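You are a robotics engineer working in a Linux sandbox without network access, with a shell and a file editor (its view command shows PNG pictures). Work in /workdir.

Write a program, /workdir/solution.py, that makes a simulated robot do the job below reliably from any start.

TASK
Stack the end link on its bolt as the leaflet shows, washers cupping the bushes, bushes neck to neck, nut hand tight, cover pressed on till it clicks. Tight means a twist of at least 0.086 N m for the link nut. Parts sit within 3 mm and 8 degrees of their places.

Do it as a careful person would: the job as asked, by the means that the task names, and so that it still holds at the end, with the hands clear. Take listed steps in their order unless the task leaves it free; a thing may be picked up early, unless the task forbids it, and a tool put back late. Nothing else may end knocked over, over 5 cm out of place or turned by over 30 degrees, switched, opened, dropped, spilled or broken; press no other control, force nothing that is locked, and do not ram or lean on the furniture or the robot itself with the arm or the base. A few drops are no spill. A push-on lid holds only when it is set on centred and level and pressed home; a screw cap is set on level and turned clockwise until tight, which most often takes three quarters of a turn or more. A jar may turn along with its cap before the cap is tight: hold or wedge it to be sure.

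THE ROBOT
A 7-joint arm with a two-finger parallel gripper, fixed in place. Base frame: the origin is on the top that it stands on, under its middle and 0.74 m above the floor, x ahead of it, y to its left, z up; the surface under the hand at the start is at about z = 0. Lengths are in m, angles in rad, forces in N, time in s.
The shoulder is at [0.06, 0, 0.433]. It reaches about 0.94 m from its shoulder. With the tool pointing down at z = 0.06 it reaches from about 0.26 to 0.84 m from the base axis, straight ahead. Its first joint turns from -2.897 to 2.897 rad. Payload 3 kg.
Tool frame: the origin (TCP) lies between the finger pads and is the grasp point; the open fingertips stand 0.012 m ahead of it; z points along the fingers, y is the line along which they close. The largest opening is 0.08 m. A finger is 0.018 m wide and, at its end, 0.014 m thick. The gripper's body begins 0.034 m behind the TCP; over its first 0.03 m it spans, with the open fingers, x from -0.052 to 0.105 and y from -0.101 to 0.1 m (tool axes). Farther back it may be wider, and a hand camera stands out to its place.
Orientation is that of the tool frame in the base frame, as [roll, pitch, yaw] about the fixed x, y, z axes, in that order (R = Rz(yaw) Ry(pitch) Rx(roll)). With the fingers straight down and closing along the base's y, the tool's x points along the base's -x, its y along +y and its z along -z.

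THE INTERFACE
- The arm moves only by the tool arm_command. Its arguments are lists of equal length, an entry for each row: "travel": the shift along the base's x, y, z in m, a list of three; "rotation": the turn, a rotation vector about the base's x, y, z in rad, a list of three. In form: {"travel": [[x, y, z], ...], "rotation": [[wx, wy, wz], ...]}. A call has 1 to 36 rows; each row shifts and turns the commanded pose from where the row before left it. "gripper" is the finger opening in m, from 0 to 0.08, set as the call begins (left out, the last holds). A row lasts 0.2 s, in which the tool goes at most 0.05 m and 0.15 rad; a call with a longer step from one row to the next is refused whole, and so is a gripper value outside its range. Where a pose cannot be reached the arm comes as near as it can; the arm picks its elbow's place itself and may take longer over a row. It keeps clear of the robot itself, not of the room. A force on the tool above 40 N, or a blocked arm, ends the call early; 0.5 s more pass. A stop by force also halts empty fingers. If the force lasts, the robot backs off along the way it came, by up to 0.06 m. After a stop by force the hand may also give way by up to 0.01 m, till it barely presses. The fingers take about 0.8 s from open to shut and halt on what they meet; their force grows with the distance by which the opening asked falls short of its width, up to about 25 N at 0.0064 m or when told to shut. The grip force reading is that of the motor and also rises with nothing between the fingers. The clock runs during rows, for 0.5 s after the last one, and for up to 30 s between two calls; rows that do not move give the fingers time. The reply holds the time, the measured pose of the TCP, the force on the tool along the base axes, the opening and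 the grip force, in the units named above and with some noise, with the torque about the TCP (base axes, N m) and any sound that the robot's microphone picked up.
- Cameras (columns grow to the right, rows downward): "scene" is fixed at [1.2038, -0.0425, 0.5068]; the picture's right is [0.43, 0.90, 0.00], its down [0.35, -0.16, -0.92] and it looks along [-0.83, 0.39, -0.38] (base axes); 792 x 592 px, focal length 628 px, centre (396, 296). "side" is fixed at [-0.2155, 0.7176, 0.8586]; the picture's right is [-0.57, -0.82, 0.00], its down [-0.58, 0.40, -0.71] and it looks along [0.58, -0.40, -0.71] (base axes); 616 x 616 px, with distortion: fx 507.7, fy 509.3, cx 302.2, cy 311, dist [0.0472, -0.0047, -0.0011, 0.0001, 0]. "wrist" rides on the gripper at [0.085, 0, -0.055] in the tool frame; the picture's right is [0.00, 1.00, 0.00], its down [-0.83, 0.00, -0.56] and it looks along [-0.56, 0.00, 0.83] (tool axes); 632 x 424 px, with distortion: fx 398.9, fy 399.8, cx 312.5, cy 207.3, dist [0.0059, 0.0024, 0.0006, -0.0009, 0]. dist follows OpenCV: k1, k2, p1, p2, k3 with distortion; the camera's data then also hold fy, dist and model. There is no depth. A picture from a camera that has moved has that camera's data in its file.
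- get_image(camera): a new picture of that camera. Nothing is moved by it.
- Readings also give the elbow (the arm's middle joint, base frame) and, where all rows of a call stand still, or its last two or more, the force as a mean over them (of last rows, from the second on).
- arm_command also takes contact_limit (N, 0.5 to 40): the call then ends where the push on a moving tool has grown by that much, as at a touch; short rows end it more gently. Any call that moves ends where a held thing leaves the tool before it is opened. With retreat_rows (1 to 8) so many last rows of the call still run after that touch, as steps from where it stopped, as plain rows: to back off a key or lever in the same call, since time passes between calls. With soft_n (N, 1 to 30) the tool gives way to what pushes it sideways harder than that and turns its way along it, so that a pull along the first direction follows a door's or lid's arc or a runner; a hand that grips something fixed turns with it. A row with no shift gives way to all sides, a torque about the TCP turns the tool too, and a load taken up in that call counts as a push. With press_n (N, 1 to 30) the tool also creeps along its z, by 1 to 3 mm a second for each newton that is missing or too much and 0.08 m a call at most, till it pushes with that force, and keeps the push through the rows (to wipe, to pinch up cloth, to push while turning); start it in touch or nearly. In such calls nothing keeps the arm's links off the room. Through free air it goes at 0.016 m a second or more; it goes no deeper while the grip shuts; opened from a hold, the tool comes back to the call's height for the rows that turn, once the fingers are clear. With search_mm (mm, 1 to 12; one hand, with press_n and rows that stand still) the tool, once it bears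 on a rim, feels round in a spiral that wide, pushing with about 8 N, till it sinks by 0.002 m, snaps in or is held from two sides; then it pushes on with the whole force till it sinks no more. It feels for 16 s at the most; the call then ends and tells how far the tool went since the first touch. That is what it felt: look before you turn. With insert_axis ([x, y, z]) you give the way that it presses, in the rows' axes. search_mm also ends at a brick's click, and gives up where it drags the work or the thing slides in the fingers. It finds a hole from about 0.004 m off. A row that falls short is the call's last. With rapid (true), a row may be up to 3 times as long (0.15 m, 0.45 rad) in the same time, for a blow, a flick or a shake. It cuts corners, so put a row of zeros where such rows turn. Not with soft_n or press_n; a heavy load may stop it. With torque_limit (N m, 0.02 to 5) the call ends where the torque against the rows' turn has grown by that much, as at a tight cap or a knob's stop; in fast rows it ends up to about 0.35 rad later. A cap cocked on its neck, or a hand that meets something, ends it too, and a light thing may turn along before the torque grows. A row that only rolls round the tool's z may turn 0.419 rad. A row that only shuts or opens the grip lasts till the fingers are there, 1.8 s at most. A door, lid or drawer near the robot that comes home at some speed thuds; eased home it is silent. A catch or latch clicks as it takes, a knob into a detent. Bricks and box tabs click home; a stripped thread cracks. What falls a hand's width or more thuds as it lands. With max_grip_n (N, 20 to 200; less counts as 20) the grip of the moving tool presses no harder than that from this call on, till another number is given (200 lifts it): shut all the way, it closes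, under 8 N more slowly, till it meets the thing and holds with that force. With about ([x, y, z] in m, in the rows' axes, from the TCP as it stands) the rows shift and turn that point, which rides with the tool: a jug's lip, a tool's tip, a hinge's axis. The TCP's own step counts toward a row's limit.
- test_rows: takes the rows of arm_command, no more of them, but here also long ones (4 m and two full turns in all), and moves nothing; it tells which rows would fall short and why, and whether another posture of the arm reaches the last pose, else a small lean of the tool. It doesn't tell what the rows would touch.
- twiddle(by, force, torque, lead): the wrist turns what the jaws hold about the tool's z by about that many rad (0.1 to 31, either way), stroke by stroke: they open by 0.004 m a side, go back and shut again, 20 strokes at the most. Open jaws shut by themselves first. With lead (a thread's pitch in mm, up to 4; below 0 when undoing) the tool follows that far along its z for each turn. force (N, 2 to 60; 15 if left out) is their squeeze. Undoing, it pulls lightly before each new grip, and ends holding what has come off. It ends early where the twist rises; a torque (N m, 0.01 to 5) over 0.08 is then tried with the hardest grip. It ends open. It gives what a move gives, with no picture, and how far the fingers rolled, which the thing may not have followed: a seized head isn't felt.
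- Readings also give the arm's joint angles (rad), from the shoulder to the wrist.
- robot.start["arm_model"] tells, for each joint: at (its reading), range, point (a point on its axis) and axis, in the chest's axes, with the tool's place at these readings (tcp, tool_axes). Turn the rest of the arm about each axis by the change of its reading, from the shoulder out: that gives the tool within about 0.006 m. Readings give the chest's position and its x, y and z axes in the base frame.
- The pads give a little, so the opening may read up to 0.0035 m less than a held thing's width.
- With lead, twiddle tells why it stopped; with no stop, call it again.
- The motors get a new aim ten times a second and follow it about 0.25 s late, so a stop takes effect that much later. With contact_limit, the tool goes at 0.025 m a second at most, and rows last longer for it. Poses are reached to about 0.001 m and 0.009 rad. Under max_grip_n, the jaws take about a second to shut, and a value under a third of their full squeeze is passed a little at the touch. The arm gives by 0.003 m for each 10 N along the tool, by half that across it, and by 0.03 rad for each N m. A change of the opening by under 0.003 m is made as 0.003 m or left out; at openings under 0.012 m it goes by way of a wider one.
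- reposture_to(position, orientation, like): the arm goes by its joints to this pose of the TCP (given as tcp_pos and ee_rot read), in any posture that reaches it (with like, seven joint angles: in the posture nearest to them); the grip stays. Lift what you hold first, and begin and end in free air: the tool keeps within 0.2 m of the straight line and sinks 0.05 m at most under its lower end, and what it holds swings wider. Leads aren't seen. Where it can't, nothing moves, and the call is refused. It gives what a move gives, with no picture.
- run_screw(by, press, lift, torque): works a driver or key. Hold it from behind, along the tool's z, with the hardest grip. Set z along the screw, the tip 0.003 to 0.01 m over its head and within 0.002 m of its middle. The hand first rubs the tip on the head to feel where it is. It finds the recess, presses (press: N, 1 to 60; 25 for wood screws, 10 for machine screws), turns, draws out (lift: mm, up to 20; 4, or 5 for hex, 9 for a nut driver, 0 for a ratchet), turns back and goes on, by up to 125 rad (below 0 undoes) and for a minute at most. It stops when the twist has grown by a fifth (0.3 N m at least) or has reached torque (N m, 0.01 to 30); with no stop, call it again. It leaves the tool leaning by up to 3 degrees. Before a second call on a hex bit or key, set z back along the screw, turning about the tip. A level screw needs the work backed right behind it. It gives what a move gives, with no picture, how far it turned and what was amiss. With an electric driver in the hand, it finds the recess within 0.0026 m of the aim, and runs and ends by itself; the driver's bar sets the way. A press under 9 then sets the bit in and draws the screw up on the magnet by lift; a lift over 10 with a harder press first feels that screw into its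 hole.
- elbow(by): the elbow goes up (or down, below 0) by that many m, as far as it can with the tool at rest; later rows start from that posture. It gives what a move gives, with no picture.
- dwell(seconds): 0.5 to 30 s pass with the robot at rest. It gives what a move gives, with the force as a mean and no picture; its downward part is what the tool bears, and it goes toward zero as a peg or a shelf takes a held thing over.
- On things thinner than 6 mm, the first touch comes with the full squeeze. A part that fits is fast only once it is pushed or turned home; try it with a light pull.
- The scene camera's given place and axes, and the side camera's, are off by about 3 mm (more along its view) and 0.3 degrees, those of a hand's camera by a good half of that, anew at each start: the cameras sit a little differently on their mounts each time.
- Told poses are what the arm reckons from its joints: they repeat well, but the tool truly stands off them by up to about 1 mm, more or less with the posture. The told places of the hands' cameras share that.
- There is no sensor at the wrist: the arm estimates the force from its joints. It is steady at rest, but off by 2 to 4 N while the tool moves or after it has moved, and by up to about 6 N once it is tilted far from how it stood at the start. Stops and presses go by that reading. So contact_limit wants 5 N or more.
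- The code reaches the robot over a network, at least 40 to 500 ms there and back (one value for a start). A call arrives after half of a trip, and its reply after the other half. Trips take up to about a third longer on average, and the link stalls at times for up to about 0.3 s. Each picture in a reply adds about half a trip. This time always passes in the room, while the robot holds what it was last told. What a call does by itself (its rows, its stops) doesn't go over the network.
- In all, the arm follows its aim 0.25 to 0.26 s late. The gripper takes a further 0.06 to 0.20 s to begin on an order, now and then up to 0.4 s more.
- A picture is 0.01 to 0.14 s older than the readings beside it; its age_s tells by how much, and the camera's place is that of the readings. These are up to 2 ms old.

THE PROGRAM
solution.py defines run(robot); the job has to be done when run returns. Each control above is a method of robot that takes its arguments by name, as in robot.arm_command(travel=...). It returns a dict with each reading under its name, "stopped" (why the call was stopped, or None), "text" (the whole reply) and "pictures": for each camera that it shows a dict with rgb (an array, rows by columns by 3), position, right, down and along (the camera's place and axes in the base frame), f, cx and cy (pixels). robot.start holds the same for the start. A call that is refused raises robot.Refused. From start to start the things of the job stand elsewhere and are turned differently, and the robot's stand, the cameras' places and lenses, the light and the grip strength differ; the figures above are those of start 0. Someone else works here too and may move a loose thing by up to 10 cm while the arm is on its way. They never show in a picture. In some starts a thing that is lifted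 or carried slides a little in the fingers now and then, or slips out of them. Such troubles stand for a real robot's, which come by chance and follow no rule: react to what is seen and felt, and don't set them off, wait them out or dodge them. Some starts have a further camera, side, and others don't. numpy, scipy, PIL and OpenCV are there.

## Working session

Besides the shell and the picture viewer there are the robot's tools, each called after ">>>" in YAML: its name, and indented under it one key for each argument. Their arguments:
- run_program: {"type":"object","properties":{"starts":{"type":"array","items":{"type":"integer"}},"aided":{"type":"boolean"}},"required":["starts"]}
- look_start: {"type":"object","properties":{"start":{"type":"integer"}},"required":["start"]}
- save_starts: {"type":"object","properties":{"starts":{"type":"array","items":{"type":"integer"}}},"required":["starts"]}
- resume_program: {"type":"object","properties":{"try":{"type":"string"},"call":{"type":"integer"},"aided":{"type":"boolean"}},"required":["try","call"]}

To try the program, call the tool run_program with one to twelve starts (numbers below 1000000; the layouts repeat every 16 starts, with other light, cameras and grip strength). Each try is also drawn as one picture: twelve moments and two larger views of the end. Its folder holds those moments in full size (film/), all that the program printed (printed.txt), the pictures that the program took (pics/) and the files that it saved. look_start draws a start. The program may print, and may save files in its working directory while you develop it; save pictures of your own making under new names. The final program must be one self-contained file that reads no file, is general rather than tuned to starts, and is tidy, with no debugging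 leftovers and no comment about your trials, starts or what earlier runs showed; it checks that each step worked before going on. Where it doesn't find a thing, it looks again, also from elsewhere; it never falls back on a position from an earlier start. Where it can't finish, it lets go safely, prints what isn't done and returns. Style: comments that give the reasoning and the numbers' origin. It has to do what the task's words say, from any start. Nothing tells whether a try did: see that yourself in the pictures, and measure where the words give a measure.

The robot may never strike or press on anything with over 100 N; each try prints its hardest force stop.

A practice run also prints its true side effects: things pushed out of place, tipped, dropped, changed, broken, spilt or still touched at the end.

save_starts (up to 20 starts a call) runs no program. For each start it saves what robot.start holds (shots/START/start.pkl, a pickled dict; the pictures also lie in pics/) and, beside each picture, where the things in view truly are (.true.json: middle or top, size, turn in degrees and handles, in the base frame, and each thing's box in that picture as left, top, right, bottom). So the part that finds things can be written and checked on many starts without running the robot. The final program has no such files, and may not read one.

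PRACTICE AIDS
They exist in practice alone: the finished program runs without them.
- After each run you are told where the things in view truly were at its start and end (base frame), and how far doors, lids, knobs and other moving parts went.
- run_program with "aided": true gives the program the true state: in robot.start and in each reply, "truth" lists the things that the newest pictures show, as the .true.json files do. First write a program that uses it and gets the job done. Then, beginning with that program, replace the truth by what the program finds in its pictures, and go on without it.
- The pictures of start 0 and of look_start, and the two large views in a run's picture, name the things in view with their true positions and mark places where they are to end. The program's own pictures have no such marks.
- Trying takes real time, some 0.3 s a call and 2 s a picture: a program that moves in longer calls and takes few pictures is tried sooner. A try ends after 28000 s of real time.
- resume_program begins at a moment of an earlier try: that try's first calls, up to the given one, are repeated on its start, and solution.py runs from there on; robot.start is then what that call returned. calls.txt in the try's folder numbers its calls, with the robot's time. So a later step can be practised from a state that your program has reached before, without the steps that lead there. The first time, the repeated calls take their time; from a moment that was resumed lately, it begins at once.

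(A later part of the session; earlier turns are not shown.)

```bash
cd /workdir; cat dev/src/40_arm.py dev/src/50_plan.py
```

```text
# ---------------------------------------------------------------- the arm

def tool_axes(yaw, lean=0.0):
    """Fingers down, the camera looking toward yaw; a lean below 0 swings the camera's side up."""
    return turn(np.multiply.outer(yaw, UP)) @ turn(np.multiply.outer(lean, [0, -1.0, 0])) @ np.diag([-1.0, 1, -1])


def bearing(place):
    """The direction of a place from the arm's first joint."""
    return np.arctan2(place[1] - SHOULDER[1], place[0] - SHOULDER[0])


def spin_between(first, second):
    return Rotation.from_matrix(second @ np.swapaxes(first, -1, -2)).as_rotvec()


def finger_corners(opening):
    """The corners of the two fingers in the tool frame, with room for the camera mount's error."""
    return [grid([-0.012, 0.013], side * (opening / 2 + np.array([-0.002, 0.03])), [-0.03, 0.014]) for side in (-1, 1)]


class Chain:
    """The arm's joints, to tell which poses it reaches with the elbow straight up."""

    def __init__(self, start):
        model = start["arm_model"]
        self.at, self.limits = np.array(model["at"]), np.array(model["range"])
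        self.points = np.r_[model["point"], [model["tcp"]]] + start["chest position"]
        self.axes = unit(np.array(model["axis"]))
        self.tool = Rotation.from_euler("xyz", start["ee_rot"]).as_matrix()

    def forward(self, angles):
        """For rows of joint angles: points on the joints (then the TCP), their axes and the tool's axes."""
        rotation, points, axes = np.tile(np.eye(3), (len(angles), 1, 1)), [np.tile(self.points[0], (len(angles), 1))], []
        for j in range(7):
            axes.append(rotation @ self.axes[j])
            rotation = rotation @ turn(np.outer(angles[:, j] - self.at[j], self.axes[j]))
            points.append(points[-1] + rotation @ (self.points[j + 1] - self.points[j]))
        return np.stack(points, 1), np.stack(axes, 1), rotation @ self.tool

    def solve(self, positions, twists, leans):
        """Joint angles for poses whose yaw is twist from the bearing, and their room to the limits."""
        bearings = bearing(positions.T)
        goal_axes = tool_axes(bearings + twists, leans)
        angles = np.tile([0, 0.4, 0, 1.9, 0, 0.85, 0], (len(positions), 1))
        angles[:, 0], angles[:, 6] = bearings, -twists
        for _ in range(25):
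            points, axes, tool = self.forward(angles)
            error = np.c_[positions - points[:, 7], 0.3 * spin_between(tool, goal_axes)]
            effect = np.concatenate([np.cross(axes, points[:, 7:] - points[:, :7]), 0.3 * axes], 2)
            effect[:, 2] = 0   # the third joint stays at 0, which keeps the elbow up
            step = np.linalg.solve(effect @ effect.swapaxes(1, 2) + 1e-4 * np.eye(7), effect @ error[..., None])[..., 0]
            angles += step * np.minimum(1, 0.35 / (np.abs(step).max(1, keepdims=True) + 1e-9))
        room = np.minimum(angles - self.limits[:, 0], self.limits[:, 1] - angles).min(1)
        room = np.minimum(room, angles[:, 3] - 0.6)   # the elbow is straight at about 0.47
        return angles, np.where(np.linalg.norm(error, axis=1) < MM, room, -1)


class Arm:
    """The robot's controls, with the commanded pose (aim) kept beside the measured one."""

    def __init__(self, robot):
        self.robot, self.chain = robot, Chain(robot.start)
        self.mount, self.camera_shift, self.wood = np.zeros(6), np.zeros(3), None
        self.note(robot.start)

    def note(self, reply):
        self.reply, self.opening = reply, reply["opening"]
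        self.position = np.array(reply["tcp_pos"])
        self.axes = Rotation.from_euler("xyz", reply["ee_rot"]).as_matrix()
        self.aim = self.position, self.axes
        return reply

    def rows(self, poses, step):
        travel, rotation = [], []
        for (start, start_axes), (end, end_axes) in zip([self.aim] + poses, poses):
            shift, spin = end - start, spin_between(start_axes, end_axes)
            count = int(max(np.linalg.norm(shift) / step, np.linalg.norm(spin) / 0.14)) + 1
            travel += [(shift / count).tolist()] * count
            rotation += [(spin / count).tolist()] * count
        return travel, rotation

    def follow(self, poses, step=0.04, **options):
        """Go through the poses in straight lines; False if a call was stopped."""
        travel, rotation = self.rows(poses, step)
        for first in range(0, len(travel), 36):
            rows = slice(first, first + 36)
            if self.note(self.robot.arm_command(travel=travel[rows], rotation=rotation[rows], **options))["stopped"]:
                return False
        self.aim = poses[-1]
        return True

    def go(self, position, axes=None, step=0.04, **options):
        return self.follow([(np.array(position), self.aim[1] if axes is None else axes)], step, **options)

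    def reaches(self, poses):
        shifts = [(end - start).tolist() for (start, _), (end, _) in zip([self.aim] + poses, poses)]
        spins = [spin_between(start, end).tolist() for (_, start), (_, end) in zip([self.aim] + poses, poses)]
        text = self.robot.test_rows(travel=shifts, rotation=spins)["text"]
        log("test", text[:200])  #D
        return "fall short: row" not in text

    def settle(self, position, axes=None):
        """Go to a pose near by, and trim away the millimetre that the joints' friction may leave."""
        axes = self.aim[1] if axes is None else axes
        self.go(position, axes, step=0.015)
        for _ in range(3):
            shift, spin = position - self.position, spin_between(self.axes, axes)
            if np.linalg.norm(shift * [1, 1, 0.5]) < 0.4 * MM and np.linalg.norm(spin) < 0.012:
                break
            self.go(self.aim[0] + shift, turn(spin) @ self.aim[1], step=0.015)
        self.aim = position, axes

    def stand(self, rows, **options):
        aim = self.aim
        self.note(self.robot.arm_command(travel=[[0, 0, 0]] * rows, rotation=[[0, 0, 0]] * rows, **options))
        self.aim = aim

    def reposture(self, position, twist, lean=0.0):
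        """Go by the joints, which also undoes the elbow's drift from earlier turns of the hand."""
        angles, _ = self.chain.solve(np.array([position]), np.array([twist]), np.array([lean]))
        axes = tool_axes(bearing(position) + twist, lean)
        self.note(self.robot.reposture_to(position=list(map(float, position)), like=angles[0].tolist(),
                                          orientation=Rotation.from_matrix(axes).as_euler("xyz").tolist()))
        self.aim = np.array(position), axes

    def look(self, covers=None):
        """A wrist picture; covers are points in the tool frame whose hulls hide the scene."""
        covers = finger_corners(self.opening) if covers is None else covers
        view = View(self.robot.get_image(camera="wrist")["pictures"]["wrist"],
                    [self.position + points @ self.axes.T for points in covers])
        view.hand = self.position, self.axes
        view.told_eye -= self.camera_shift
        view.correct(self.mount)
        if self.wood is not None:
            view.classify(self.wood)
        return view


# ---------------------------------------------------------------- planning a grasp

CAMERA = np.array([0.085, 0, -0.055])
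HUB = 0.36       # the hand turns at this height over the bolt; even 0.05 m lower it clears the leaflets
TRANSIT = 0.25   # the spacer, which hangs lowest, passes 0.03 m over the bolt
HOVER = 0.09     # the first close look is taken this far over the grasp
PLAY = 0.011     # the fingers come down this much wider than the part


def hand_boxes(opening):
    """The hand as boxes: origin and axes in the tool frame, and two corners. y stands for both sides."""
    straight, camera = (np.zeros(3), np.eye(3)), (CAMERA, turn([0, -0.593, 0]))
    return [(*straight, [-0.024, 0, -0.06], [0.024, 0.102, -0.034]),                          # body
            (*straight, [-0.032, 0, -0.155], [0.032, 0.102, -0.055]),
            (*straight, [-0.052, 0, -0.085], [-0.03, 0.018, -0.044]),                         # box opposite the camera
            (*camera, [-0.015, 0, -0.015], [0.015, 0.015, 0.015]),                            # camera
            (*camera, [-0.065, 0, -0.012], [0, 0.009, 0.012]),                                # its strut
            (*straight, [-0.0105, opening / 2, -0.034], [0.0105, opening / 2 + 0.026, -0.008]),   # finger's root
            (*straight, [-0.009, opening / 2, -0.008], [0.009, opening / 2 + 0.014, 0.012])]      # finger's tip


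class Bench:
    """What stands on the table, as it was last seen."""

    def __init__(self, views, bolt):
        self.bolt, self.stack_top = bolt, BOLT_HEAD
        self.vice_axes = turn(vice_angle(views, bolt) * UP)
        self.parts, self.sheets = [], []
        self.survey(views)

    def survey(self, views):
        self.board = find_board(views, self.bolt)
        self.parts = find_parts(views, self.bolt, self.board)
        sheets = find_sheets(views, self.bolt)
        self.sheets = sheets if len(sheets) >= len(self.sheets) else self.sheets + sheets
        log("survey", self.board, [np.round(s[:2], 3)[:, :2].tolist() for s in self.sheets])  #D
        for p in self.parts: log("   ", p.shape.name, p.position, "%.2f %.2f" % (p.score, p.margin))  #D

    def update(self, view):
        """Take in what one more picture shows; True if a part stands where none was known."""
        news = [part for part in find_parts([view], self.bolt, self.board) if part.score > 0.6
                and all(np.linalg.norm(part.position[:2] - known.position[:2]) > 0.012 for known in self.parts)]
        self.parts += news
        for p in news: log("new", p.shape.name, p.position, "%.2f %.2f" % (p.score, p.margin))  #D
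        return bool(news)

    def choose(self, shape):
        """The part to try for this shape: the right way up if any, then one that hasn't been seen closely."""
        parts = [part for part in self.parts if part.shape in shape.ways and (part.shape is shape or not part.inspected)]
        # What stands near the bolt goes first, while the stack is still low.
        return min(parts, default=None, key=lambda part: (
            part.score < 0.65, part.shape is not shape and 1 + part.margin, np.linalg.norm(part.position - self.bolt)))

    def balls(self, target):
        """All but the target as balls: rows of x, y, z and radius."""
        def span(half, step):
            return np.linspace(-half, half, int(2 * half / step) + 2)

        foot = at_height(self.bolt, 0)
        groups = [(foot + grid([0], [0], np.arange(0.04, BOLT_TOP, 0.004)), 0.005),
                  (foot + grid([0], [0], np.arange(0.03, self.stack_top - 0.004, 0.008)), 0.016),
                  (foot + grid(span(0.056, 0.006), span(0.028, 0.006), [0.006]) @ self.vice_axes.T, 0.005),
                  (foot + grid(span(0.029, 0.007), span(0.02, 0.007), [0.018, 0.028]) @ self.vice_axes.T, 0.005),
                  # The robot's own plate and base.
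                  (grid(np.arange(-0.1, 0.135, 0.015), np.arange(-0.123, 0.21, 0.015), [0.087]), 0.014),
                  (grid([0.045], [0], np.arange(0.18, 0.44, 0.04)), 0.085)]
        if not target.floor:
            middle, axes = at_height(self.board[0], 0), turn(self.board[1] * UP)
            groups += [(middle + grid(span(0.082, 0.01), span(0.057, 0.01), [0.011]) @ axes.T, 0.008),
                       (middle + grid([-0.045, 0.045], [-0.032, 0.032], [0.028]) @ axes.T, 0.01)]
        for start, end, back in self.sheets:
            # The face leans back; under its two edges the stand reaches 0.19 m behind the foot line.
            heights = np.linspace(0, SHEET_HEIGHT, 21)
            face = np.outer(heights, UP + back * np.tan(SHEET_LEAN))
            side = [z * UP + depth * back for z in heights for depth in np.arange(z * np.tan(SHEET_LEAN), 0.19 - 0.2 * z, 0.015)]
            feet = np.linspace(start, end, int(np.linalg.norm(end - start) / 0.015) + 2)
            groups += [((feet[:, None] + face).reshape(-1, 3), 0.005), (start + side, 0.005), (end + side, 0.005)]
        for part in self.parts:
            if part is not target:
                low = min(0.6 * part.shape.radius, part.shape.height / 2)
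                groups.append((part.position + np.outer(np.linspace(low, part.shape.height - low, 5), part.axes[:, 2]),
                               part.shape.radius))
        return np.concatenate([np.c_[points, np.full(len(points), radius)] for points, radius in groups])


def clearance(chain, angles, positions, axes, balls, opening, floor):
    """For each pose, the least gap between the hand, wrist or forearm and the balls or the floor."""
    # The hand spans 0.11 m; the wrist and forearm stand out farther, but only high up.
    near = np.linalg.norm(balls[:, :2] - np.unique(positions[:, :2], axis=0)[:, None], axis=2).min(0) < 0.16 + balls[:, 2]
    balls, boxes = balls[near], hand_boxes(opening)
    local = (balls[:, :3] - positions[:, None]) @ axes
    local[..., 1] = np.abs(local[..., 1])
    gaps = np.inf
    for origin, frame, low, high in boxes:
        inside = (local - origin) @ frame
        gaps = np.minimum(gaps, np.linalg.norm(inside - np.clip(inside, low, high), axis=2))
    joints = chain.forward(angles)[0]
    flange, wrist = positions - 0.115 * axes[..., 2], positions - 0.215 * axes[..., 2]
    sight = (positions, positions + axes @ CAMERA, 0.0)   # the camera has to see the grasp
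    for start, end, radius in ((flange, wrist, 0.047), (wrist, joints[:, 4], 0.06), (joints[:, 4], joints[:, 3], 0.06), sight):
        reach, length = balls[:, :3] - start[:, None], (end - start)[:, None]
        share = np.clip(np.sum(reach * length, 2) / np.sum(length ** 2, 2), 0, 1)
        gaps = np.minimum(gaps, np.linalg.norm(reach - share[..., None] * length, axis=2) - radius)
    corners = np.concatenate([origin + grid(*zip(low, high)) @ frame.T for origin, frame, low, high in boxes[:-2]])
    height = positions[:, 2] + (axes[:, 2] @ corners.T).min(1) - floor
    return np.minimum((gaps - balls[:, 3]).min(1, initial=1.0), height)


def grasp_point(part, leans):
    """Where the TCP takes the part: the fingertips, 0.012 m ahead and 0.018 m wide, stay 2 mm off the floor."""
    lowest = part.floor + 0.002 + 0.012 * np.cos(leans) + 0.009 * np.abs(np.sin(leans))
    return part.position * [1, 1, 0] + np.multiply.outer(np.maximum(part.position[2] + part.shape.grip, lowest), UP)


def arc(start, end, count):
    """Points from start to end, evenly spaced in bearing, distance from the first joint and height."""
    ends = np.array([(bearing(p), np.linalg.norm(p[:2] - SHOULDER[:2]), p[2]) for p in (start, end)])
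    steps = np.linspace(*ends, count)
    return SHOULDER * [1, 1, 0] + steps[:, 1:2] * heading(steps[:, 0]) + steps[:, 2:] * UP


class Grasp:
    """A way to take a part: the hand's twist from the bearing, its lean, and the path from the bolt."""

    def __init__(self, part, twist, lean, path, gaps):
        self.part, self.twist, self.lean, self.gaps = part, twist, lean, gaps
        self.path = [(point, tool_axes(bearing(point) + twist, lean)) for point in path]
        self.axes = self.path[-1][1]


def check_poses(chain, bench, part, points, twists, leans):
    """The joints' room and the clearance at each of these poses, with the fingers open for the part."""
    twists, leans = np.broadcast_to(twists, len(points)), np.broadcast_to(leans, len(points))
    angles, room = chain.solve(points, twists, leans)
    axes, gap, reached = tool_axes(bearing(points.T) + twists, leans), np.full(len(points), -1.0), room > 0
    if reached.any():
        gap[reached] = clearance(chain, angles[reached], points[reached], axes[reached], bench.balls(part),
                                 part.shape.width + PLAY, part.floor)
    return room, gap


def plan_grasp(chain, bench, part):
    """The grasp with the most clearance and the least lean that the arm reaches, or None."""
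    twists, leans = grid(np.arange(-1.8, 3.46, 0.1), np.arange(-8, 5) / 10).T
    # The nut is taken across two flats, with the tool's x at a corner; the fingers turn it the last bit.
    askew = np.arctan2(part.axes[1, 0], part.axes[0, 0]) - bearing(part.position) - twists
    askew = np.abs((askew + np.pi / 6) % (np.pi / 3) - np.pi / 6) * (part.shape is NUT)
    twists, leans, askew = twists[askew < 0.25], leans[askew < 0.25], askew[askew < 0.25]
    points = grasp_point(part, leans)
    room, gap = check_poses(chain, bench, part, points, twists, leans)
    # 0.02 m of clearance is plenty.
    cost = (3 * (1 - np.minimum(gap, 0.02) / 0.02) ** 2 + np.abs(leans) + 0.2 * (leans != 0)
            + 3 * askew + 4 * np.maximum(0.2 - room, 0) + 0.05 * np.abs(twists - 0.8))
    for twist, lean in part.out_of_reach:
        cost[(np.abs(twists - twist) < 0.4) & (np.abs(leans - lean) < 0.15)] = np.inf
    cost[(room < 0.04) | (gap < -0.002)] = np.inf
    distance = np.linalg.norm(part.position[:2] - SHOULDER[:2])
    for k in np.argsort(cost)[:min(np.isfinite(cost).sum(), 60)]:
        hover = points[k] + HOVER * UP
        # Very near and very far places can't be reached at transit height, so the hand comes down to them aslant.
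        for limits in ((0, 1), (0.32, 0.76), (0.40, 0.70)):
            gate = at_height(SHOULDER, TRANSIT) + np.clip(distance, *limits) * heading(bearing(hover))
            path = np.r_[arc(at_height(bench.bolt, TRANSIT), gate, 8), np.linspace(gate, hover, 7)[1:]]
            checked = np.r_[path, np.linspace(hover, points[k], 4)[1:3]]
            path_room, path_gap = check_poses(chain, bench, part, checked, twists[k], leans[k])
            if path_room.min() > 0.03 and path_gap.min() > min(gap[k], 0.01) - 0.002:
                return Grasp(part, twists[k], leans[k], path, np.r_[path_gap[:-2], gap[k]])
    return None
```

```bash
cd /workdir; cat dev/src/60_job.py; cat dev/rec.py dev/build.sh dev/off.py
```

```text
# ---------------------------------------------------------------- the job

TWISTS = (-1.8, -0.9, 0.0, 0.9, 1.8, 2.7, 3.5)   # all round, within the last joint's range
TOUCH = 6.0      # N; the force reading wanders by up to 4 N
PITCH = 1.5      # mm, the bolt's thread


class Setback(Exception):
    """A step went wrong; another try may mend it."""


class Hold:
    """A part in the fingers: its foot and its axes in the tool frame."""

    def __init__(self, shape, arm, position, axes):
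        self.shape, self.offset, self.axes = shape, (position - arm.position) @ arm.axes, arm.axes.T @ axes

    def tcp_for(self, foot, axes):
        return foot - axes @ self.offset


def shaft_end(view, bolt):
    """The height down to which the bolt is bare, read along its side that faces the camera."""
    heights = np.arange(BOLT_TOP - 0.003, 0.02, -MM)
    points = bolt + np.outer(heights, UP) + 4 * MM * unit((view.eye - bolt) * [1, 1, 0])
    across = unit(np.cross(UP, view.eye - bolt))
    # A glare may bleach the middle of the shaft, so three lines along it are read.
    bare = np.max([sample(view.brassiness, view.project(points + k * MM * across)) for k in (-2.5, 0, 2.5)], 0) > 0.03
    return heights[np.argmax(np.cumsum(bare - 0.5))]


class Job:
    def __init__(self, robot):
        self.arm, self.bench, self.grasp, self.hold = Arm(robot), None, None, None

    # ---- looking round

    def sweep(self, position):
        views = []
        for twist in TWISTS[::1 if self.arm.reply["joint angles"][6] > -0.8 else -1]:
            self.arm.reposture(position, twist)
            views.append(self.arm.look())
        return views

    def find_bolt(self):
        arm, views = self.arm, []
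        for place in [arm.position] + [at_height(SHOULDER, 0.42) + 0.45 * heading(angle) for angle in (0.0, 1.0, -1.0)]:
            views += self.sweep(place)
            arm.wood = wood_colour(views)
            for view in views:
                view.classify(arm.wood)
            bolt = find_bolt(views)
            if bolt is not None:
                return bolt, views
        raise Setback("the bolt was not found")

    def set_up(self):
        """Find the bolt, calibrate the wrist camera on it and survey the table."""
        arm = self.arm
        bolt, far = self.find_bolt()
        near = []
        # The mount's error turns with the hand and the bolt doesn't, so views from all round tell them
        # apart. Views from beside the bolt fix the camera's distance, and leaning ones its height.
        for k, twist in enumerate(TWISTS[::-1]):
            arm.reposture(at_height(bolt, HUB), twist)
            near.append(arm.look())
            axes = tool_axes(bearing(bolt) + twist, -0.5 * (k % 2))
            arm.go(at_height(bolt, 0.23) + (0.04 if k % 4 < 2 else -0.04) * axes[:, 1], axes)
            near.append(arm.look())
            arm.go(at_height(bolt, HUB))
        views = far + near
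        # The camera's told place also stands off the TCP's by a millimetre or so along the base's axes.
        arm.camera_shift = np.linalg.lstsq(np.concatenate([np.c_[np.eye(3), view.hand[1]] for view in near]),
                                           np.concatenate([view.told_eye - view.hand[0] for view in near]), rcond=None)[0][:3]
        for view in views:
            view.told_eye -= arm.camera_shift
        bolt = find_bolt(near)
        if bolt is None:
            raise Setback("the bolt was lost from view")
        fit = Fit(near, bolt_shape(0.05), at_height(bolt, 0), [5 * MM, 5 * MM, MM, 0, 0, 0],
                  reaches=(14, 8, 5, 3, 2), mount_spread=[2 * MM] * 3 + [0.0035] * 3)
        log("calibration", fit.position * 1000, fit.mount * 1000, fit.score, arm.camera_shift * 1000)  #D
        if fit.score < 0.35:
            raise Setback("the camera could not be calibrated on the bolt")
        arm.mount = fit.mount
        for view in views:
            view.correct(arm.mount)
        self.bench = Bench(far[-7:] + near, fit.position)

    def look_for(self, shape):
        """Survey again from over the bolt, then from round it, till a part of this kind shows."""
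        bench, views = self.bench, []
        out = heading(bearing(bench.bolt))
        for shift in (0 * out, 0.15 * out, 0.15 * np.cross(UP, out), -0.15 * np.cross(UP, out)):
            views += self.sweep(at_height(bench.bolt, HUB) + shift)
            bench.survey(views)
            part = bench.choose(shape)
            if part is not None and part.score > 0.65:
                break
        self.arm.go(at_height(bench.bolt, HUB))

    # ---- moving

    def check(self, moved, what):
        """Raise if a move was stopped, or if the part that should be held is gone."""
        arm = self.arm
        if not moved: log("stopped", what, arm.reply["text"])  #D
        if self.hold and not abs(arm.opening - self.hold.shape.width) < 3 * MM:
            log("lost", arm.reply["text"])  #D
            raise Setback(f"the {self.hold.shape.name} slipped out {what}")
        if not moved:
            raise Setback(f"the arm was stopped {what}")

    def travel(self, poses, gaps, what):
        """Follow a path: briskly where it is clear by 0.015 m, else slowly and stopping at a touch."""
        tight = np.minimum(gaps, np.r_[gaps[0], gaps[:-1]]) < 0.015
        for stretch in np.split(np.arange(len(poses)), np.nonzero(np.diff(tight))[0] + 1):
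            options = dict(step=0.005, contact_limit=8) if tight[stretch[0]] else {}
            self.check(self.arm.follow([poses[k] for k in stretch], **options), what)

    def withdraw(self):
        """Back along the last grasp's path to over the bolt."""
        arm, grasp = self.arm, self.grasp
        if grasp:
            hover = grasp.path[-1][0]
            if arm.position[2] < hover[2] - 0.005:
                self.check(arm.go(at_height(arm.aim[0], hover[2]), step=0.005, contact_limit=15), "lifting")
            last = np.argmin([np.linalg.norm(point - arm.position) for point, _ in grasp.path])
            self.travel(grasp.path[last::-1], grasp.gaps[last::-1], "on the way to the bolt")
            self.grasp = None

    def rise(self):
        self.withdraw()
        self.arm.go(at_height(self.arm.aim[0], HUB))

    # ---- taking a part

    def approach(self, part):
        """Bring the open hand over the part; returns the picture taken there."""
        arm, bench = self.arm, self.bench
        grasp = plan_grasp(arm.chain, bench, part)
        if grasp is None:
            bench.parts.remove(part)
            raise Setback(f"the {part.shape.name} can't be reached")
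        log("plan", part.shape.name, part.position, "twist %.1f lean %.1f" % (grasp.twist, grasp.lean), (grasp.gaps * 1000).round()[-8:])  #D
        arm.reposture(at_height(bench.bolt, HUB), grasp.twist, grasp.lean)
        if not arm.reaches(grasp.path + [(grasp_point(part, grasp.lean), grasp.axes)]):
            part.out_of_reach.append((grasp.twist, grasp.lean))
            raise Setback(f"the arm would fall short of the {part.shape.name}")
        self.check(arm.go(*grasp.path[0], gripper=part.shape.width + PLAY), "over the bolt")
        self.grasp = grasp
        self.travel(grasp.path[1:], grasp.gaps[1:-1], f"on the way to the {part.shape.name}")

        # Someone may have moved this part, or put another one next to it.
        view = arm.look()
        changed = bench.update(view)
        before = part.position
        score = part.measure([view], 4 * MM, (16, 8, 4, 3, 2))
        log("hover", part.shape.name, (part.position - before) * 1000, "%.2f %.2f" % (score, part.margin), blob_score(view, part.shape, part.position, part.axes))  #D
        if score < 0.3 or (blob_score(view, part.shape, part.position, part.axes) or 0) < 0.25:
            bench.parts.remove(part)
            raise Setback(f"the {part.shape.name} is no longer where it was")
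        if changed or np.linalg.norm(part.position - before) > 3 * MM:
            gap = check_poses(arm.chain, bench, part, grasp_point(part, grasp.lean)[None], grasp.twist, grasp.lean)[1][0]
            if gap < min(grasp.gaps[-1], 0.008) - 0.003:
                raise Setback(f"the way to the {part.shape.name} has changed")
        return view

    def take(self, part, shape):
        """Come down round the part, measuring it on the way, and grip it if it lies as wanted."""
        arm = self.arm
        views = [self.approach(part)]
        lean = self.grasp.lean
        for height in (0.04, 0.0):
            goal = grasp_point(part, lean) + height * UP
            if not arm.go(goal, step=0.005, contact_limit=TOUCH):
                log("touch", arm.reply["text"])  #D
                part.out_of_reach.append((self.grasp.twist, lean))
                raise Setback(f"the hand touched something on the way down to the {part.shape.name}")
            views.append(arm.look())
            before = part.position
            score = part.measure(views, 2 * MM, (8, 4, 3, 2))
            log("down", height, part.shape.name, part.position * 1000, (part.position - before) * 1000, "%.2f %.2f" % (score, part.margin))  #D
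            if score < 0.3 or (blob_score(views[-1], part.shape, part.position, part.axes) or 1) < 0.05:
                self.bench.parts.remove(part)
                raise Setback(f"the {part.shape.name} is no longer where it was")
            part.inspected = True
            if part.shape is not shape:
                raise Setback(f"this {part.shape.name} lies the other way up")
        arm.settle(grasp_point(part, lean))
        self.hold = Hold(shape, arm, part.position, part.axes)
        self.hold.offset[1] = 0   # the fingers centre it
        arm.stand(2, gripper=0.0)
        log("gripped", arm.opening, arm.reply["grip_force"], self.hold.offset * 1000, arm.reply["ft_force"])  #D
        arm.look(covers=[])  #D
        self.bench.parts.remove(part)
        self.check(True, "of the closing fingers")
        self.withdraw()

    def measure_hold(self):
        """Look at the held part, which may have slid along the pads or turned between them."""
        arm, hold = self.arm, self.hold
        view = arm.look(covers=[])
        fit = Fit([view], hold.shape, arm.position + arm.axes @ hold.offset, [MM, 0.3 * MM, 1.5 * MM, 0, 0.05, 0.3 * (hold.shape is NUT)],
                  arm.axes @ hold.axes, frame=arm.axes, pivot=arm.position, reaches=(10, 5, 3, 2, 2))
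        self.hold = Hold(hold.shape, arm, fit.position, fit.axes)
        log("hold", self.hold.offset * 1000, "change", (self.hold.offset - hold.offset) * 1000, spin_between(hold.axes, self.hold.axes), "%.2f %.2f" % (fit.score, fit.bias), arm.opening)  #D

    # ---- putting it on the bolt

    def set_on_tip(self, depth):
        """Lower the held part onto the bolt, by depth at most; returns its foot's height over the tip."""
        arm, tip = self.arm, self.bench.bolt + BOLT_TOP * UP
        self.check(arm.go(self.hold.tcp_for(tip + 0.025 * UP, arm.aim[1]), step=0.02), "over the bolt")
        self.measure_hold()
        axis = arm.axes @ self.hold.axes[:, 2]
        axes = turn(np.cross(axis, UP)) @ arm.axes
        arm.settle(self.hold.tcp_for(tip + 0.004 * UP, axes), axes)
        log("over", (arm.position - arm.aim[0]) * 1000)  #D
        arm.look(covers=[])  #D
        arm.go(self.hold.tcp_for(tip - depth * UP, axes), step=0.0015, contact_limit=TOUCH)
        self.check(True, "at the bolt's tip")
        foot = (arm.position + arm.axes @ self.hold.offset - tip)
        log("tip", foot * 1000, arm.reply["stopped"], arm.reply["ft_force"])  #D
        return foot[2]

    def let_go(self):
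        arm = self.arm
        arm.stand(2, gripper=self.hold.shape.width + PLAY)
        log("let go", arm.reply.get("heard"))  #D
        self.hold = None
        arm.go(at_height(arm.aim[0], 0.23), step=0.02)

    def slide_on(self, seat):
        """Thread a washer, bush or spacer on the bolt and let it slide down to its seat."""
        arm, bench, shape = self.arm, self.bench, self.hold.shape
        for attempt in range(3):
            if self.set_on_tip(0.013) < -0.0075:
                break
        else:
            raise Setback(f"the {shape.name} would not go on the bolt")
        # The palm, 0.034 m behind the TCP, can't pass the bolt's tip.
        goal = self.hold.tcp_for(bench.bolt + (seat + MM) * UP, arm.aim[1])
        goal[2] = max(goal[2], BOLT_TOP - 0.026)
        arm.go(goal, step=0.004, contact_limit=TOUCH)
        log("slid", arm.position * 1000, arm.reply["stopped"], arm.reply["ft_force"])  #D
        self.let_go()
        bench.stack_top = seat + shape.height
        log("stack", shape.name, "%.4f" % bench.stack_top, "%.4f" % shaft_end(arm.look(), bench.bolt))  #D

    def screw_on(self, seat):
        arm, bench = self.arm, self.bench
        axis, lean = at_height(bench.bolt, 0), np.arcsin(-arm.aim[1][2, 0])
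        yaw = np.arctan2(-arm.aim[1][1, 0], -arm.aim[1][0, 0]) - bearing(axis)
        yaw = (yaw + 2.2) % (2 * np.pi) - 2.2
        self.check(arm.follow([(arm.aim[0], tool_axes(bearing(axis) + t, lean)) for t in np.linspace(yaw, 2.4, 4)[1:]]), "over the bolt")
        self.set_on_tip(0.006)
        # The first half turn is made without letting go, about the bolt's own axis.
        foot = at_height(axis, (arm.position + arm.axes @ self.hold.offset)[2] - MM)
        poses = [(self.hold.tcp_for(foot - PITCH * MM * a / (2 * np.pi) * UP, turn(-a * UP) @ arm.aim[1]), turn(-a * UP) @ arm.aim[1])
                 for a in np.arange(0, 3.3, 0.13)]
        moved = arm.follow(poses)
        log("turned", moved, arm.reply["text"])  #D
        position, axes = arm.position + arm.axes @ self.hold.offset, arm.axes @ self.hold.axes
        self.let_go()
        for attempt in range(6):
            arm.go(at_height(axis, HUB))
            arm.reposture(at_height(axis, HUB), 0.8)
            arm.go(at_height(axis, 0.225), gripper=NUT.width + PLAY)
            view = arm.look()
            fit = max((Fit([view], NUT, position, [0.2 * MM, 0.2 * MM, 2 * MM, 0, 0, 0.2], turn(a * UP)) for a in (0, 0.35, 0.7)), key=lambda f: f.score)
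            log("nut", fit.position * 1000, fit.score)  #D
            if attempt and "twist" in str(reply["stopped"]):
                break
            arm.settle(at_height(axis, position[2] + NUT.grip))
            reply = arm.note(arm.robot.twiddle(by=20, force=15, torque=0.15, lead=PITCH))
            log("twiddle", reply["text"])  #D
            position = at_height(axis, arm.position[2] - NUT.grip)

    def press_on(self, seat):
        arm = self.arm
        self.set_on_tip(0.012)
        rest = arm.aim[0]
        for give in (0.004, 0.007, 0.009, 0.011):
            arm.go(rest - give * UP, step=0.001)
            log("press", give, arm.position[2], arm.reply["ft_force"], arm.reply.get("heard"), arm.reply["stopped"])  #D
            if arm.reply.get("heard"):
                break
        arm.go(rest)
        self.let_go()
        arm.look()

    def add(self, shape, seat):
        for attempt in range(8):
            NOTE.update(shape=shape.name, seat=seat)  #D
            try:
                part = self.bench.choose(shape)
                if part is None or part.score < 0.65:
                    self.look_for(shape)
                    part = self.bench.choose(shape)
                if part is None:
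                    raise Setback(f"no {shape.name} was found")
                self.take(part, shape)
                {NUT: self.screw_on, COVER: self.press_on}.get(shape, self.slide_on)(seat)
                self.rise()
                return
            except Setback as setback:
                log("SETBACK", setback, self.arm.reply["time"])  #D
                if self.hold and "slipped" not in str(setback):
                    raise
                self.hold = None
                self.arm.stand(1, gripper=shape.width + PLAY)
                self.rise()
        raise Setback("gave up")


def run(robot):
    job = Job(robot)
    try:
        job.set_up()
        for shape, seat in STACK:
            job.add(shape, seat)
    except Setback as setback:
        print("Not done:", setback)


# ---- development only: record pictures
import pickle
SHOTS = []
_look = Arm.look
def _rec_look(self, covers=None):
    v = _look(self, covers)
    import sys
    SHOTS.append(dict(pic=dict(rgb=cv2.imencode('.png', v.rgb)[1], position=v.told_eye, right=v.told_axes[0], down=v.told_axes[1], along=v.told_axes[2], f=v.matrix[0,0], fy=v.matrix[1,1], cx=v.matrix[0,2], cy=v.matrix[1,2], dist=v.dist),
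        tcp=self.position, axes=self.axes, op=self.opening, q=self.reply['joint angles'], mount=self.mount, wood=self.wood, covers=covers, time=self.reply['time'], truth=self.reply.get('truth'), tag=sys._getframe(1).f_code.co_name, note=dict(NOTE)))
    return v
NOTE = {}
Arm.look = _rec_look
_run = run
def run(robot):
    try:
        _run(robot)
    finally:
        pickle.dump(SHOTS, open('shots.pkl', 'wb'))
np.set_printoptions(precision=3, suppress=True, linewidth=250)
_LOG = open('log.txt', 'w')
def log(*a):
    print('[%d]' % len(SHOTS), *[np.round(x, 2 if np.abs(x).max() > 0.9 else 3) if isinstance(x, np.ndarray) else str(x).replace('\n', ' | ') for x in a], file=_LOG, flush=True)
#!/bin/bash
cd /workdir
if [ "$1" = final ]; then cat dev/src/*.py | grep -v '#D$' > solution.py; else cat dev/src/*.py $1 dev/rec.py > solution.py; fi
python3 -m py_compile solution.py
import sys,time,glob,pickle; sys.path.insert(0,'/workdir/dev'); from tru import *; from mos import mosaic
for _f in sorted(glob.glob('/workdir/dev/src/*.py')): exec(compile(open(_f).read(),_f,'exec'))
np.set_printoptions(precision=3,suppress=True,linewidth=200)
def view_of(s,wood=None,mount=None):
    p=dict(s['pic']); p['rgb']=cv2.imdecode(p['rgb'],1)
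    cov=s['covers'] if s['covers'] is not None else finger_corners(s['op'])
    v=View(p,[s['tcp']+c@s['axes'].T for c in cov]); v.correct(s['mount'] if mount is None else mount)
    w=s['wood'] if wood is None else wood
    if w is not None: v.classify(w)
    v.s=s; return v
def bgr(v): return np.ascontiguousarray(v.rgb[...,::-1])
def load(run): return pickle.load(open(glob.glob(f'/workdir/runs/{run}')[0]+'/shots.pkl','rb'))
def crop(v,p,half=40,k=4,pts=(),cols=((0,0,255),(0,255,0),(255,0,255))):
    c=np.round(v.project(p)).astype(int); im=cv2.copyMakeBorder(bgr(v),300,300,300,300,0); c=np.clip(c,-200,[830,620])
    im=cv2.resize(im[c[1]+300-half:c[1]+300+half,c[0]+300-half:c[0]+300+half],None,fx=k,fy=k,interpolation=cv2.INTER_CUBIC)
    for P,col in zip(pts,cols):
        for q in P: cv2.circle(im,tuple(np.round(((q-c+half+0.5)*k-0.5)).astype(int).tolist()),1,col,-1)
    return im
LEAF={0:[(.343,.54,-1),(.734,.586,-12)],2:[(.738,-.106,-135),(.425,-.338,-130)],3:[(.387,.029,0),(.737,.054,1)],4:[(.847,.012,-131),(.558,-.286,-131)],5:[(.329,.51,1),(.815,.428,2)],7:[(.74,-.102,-137),(.467,-.376,-140)],8:[(.483,-.588,180),(.077,-.574,143)],9:[(.39,.491,-1),(.833,.497,10)],10:[(.323,.507,-5),(.814,.507,-26)],11:[(.778,.083,-126),(.494,-.28,-157)],13:[(.187,.6,2),(.63,.603,2)]}
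def log(*a): pass
```

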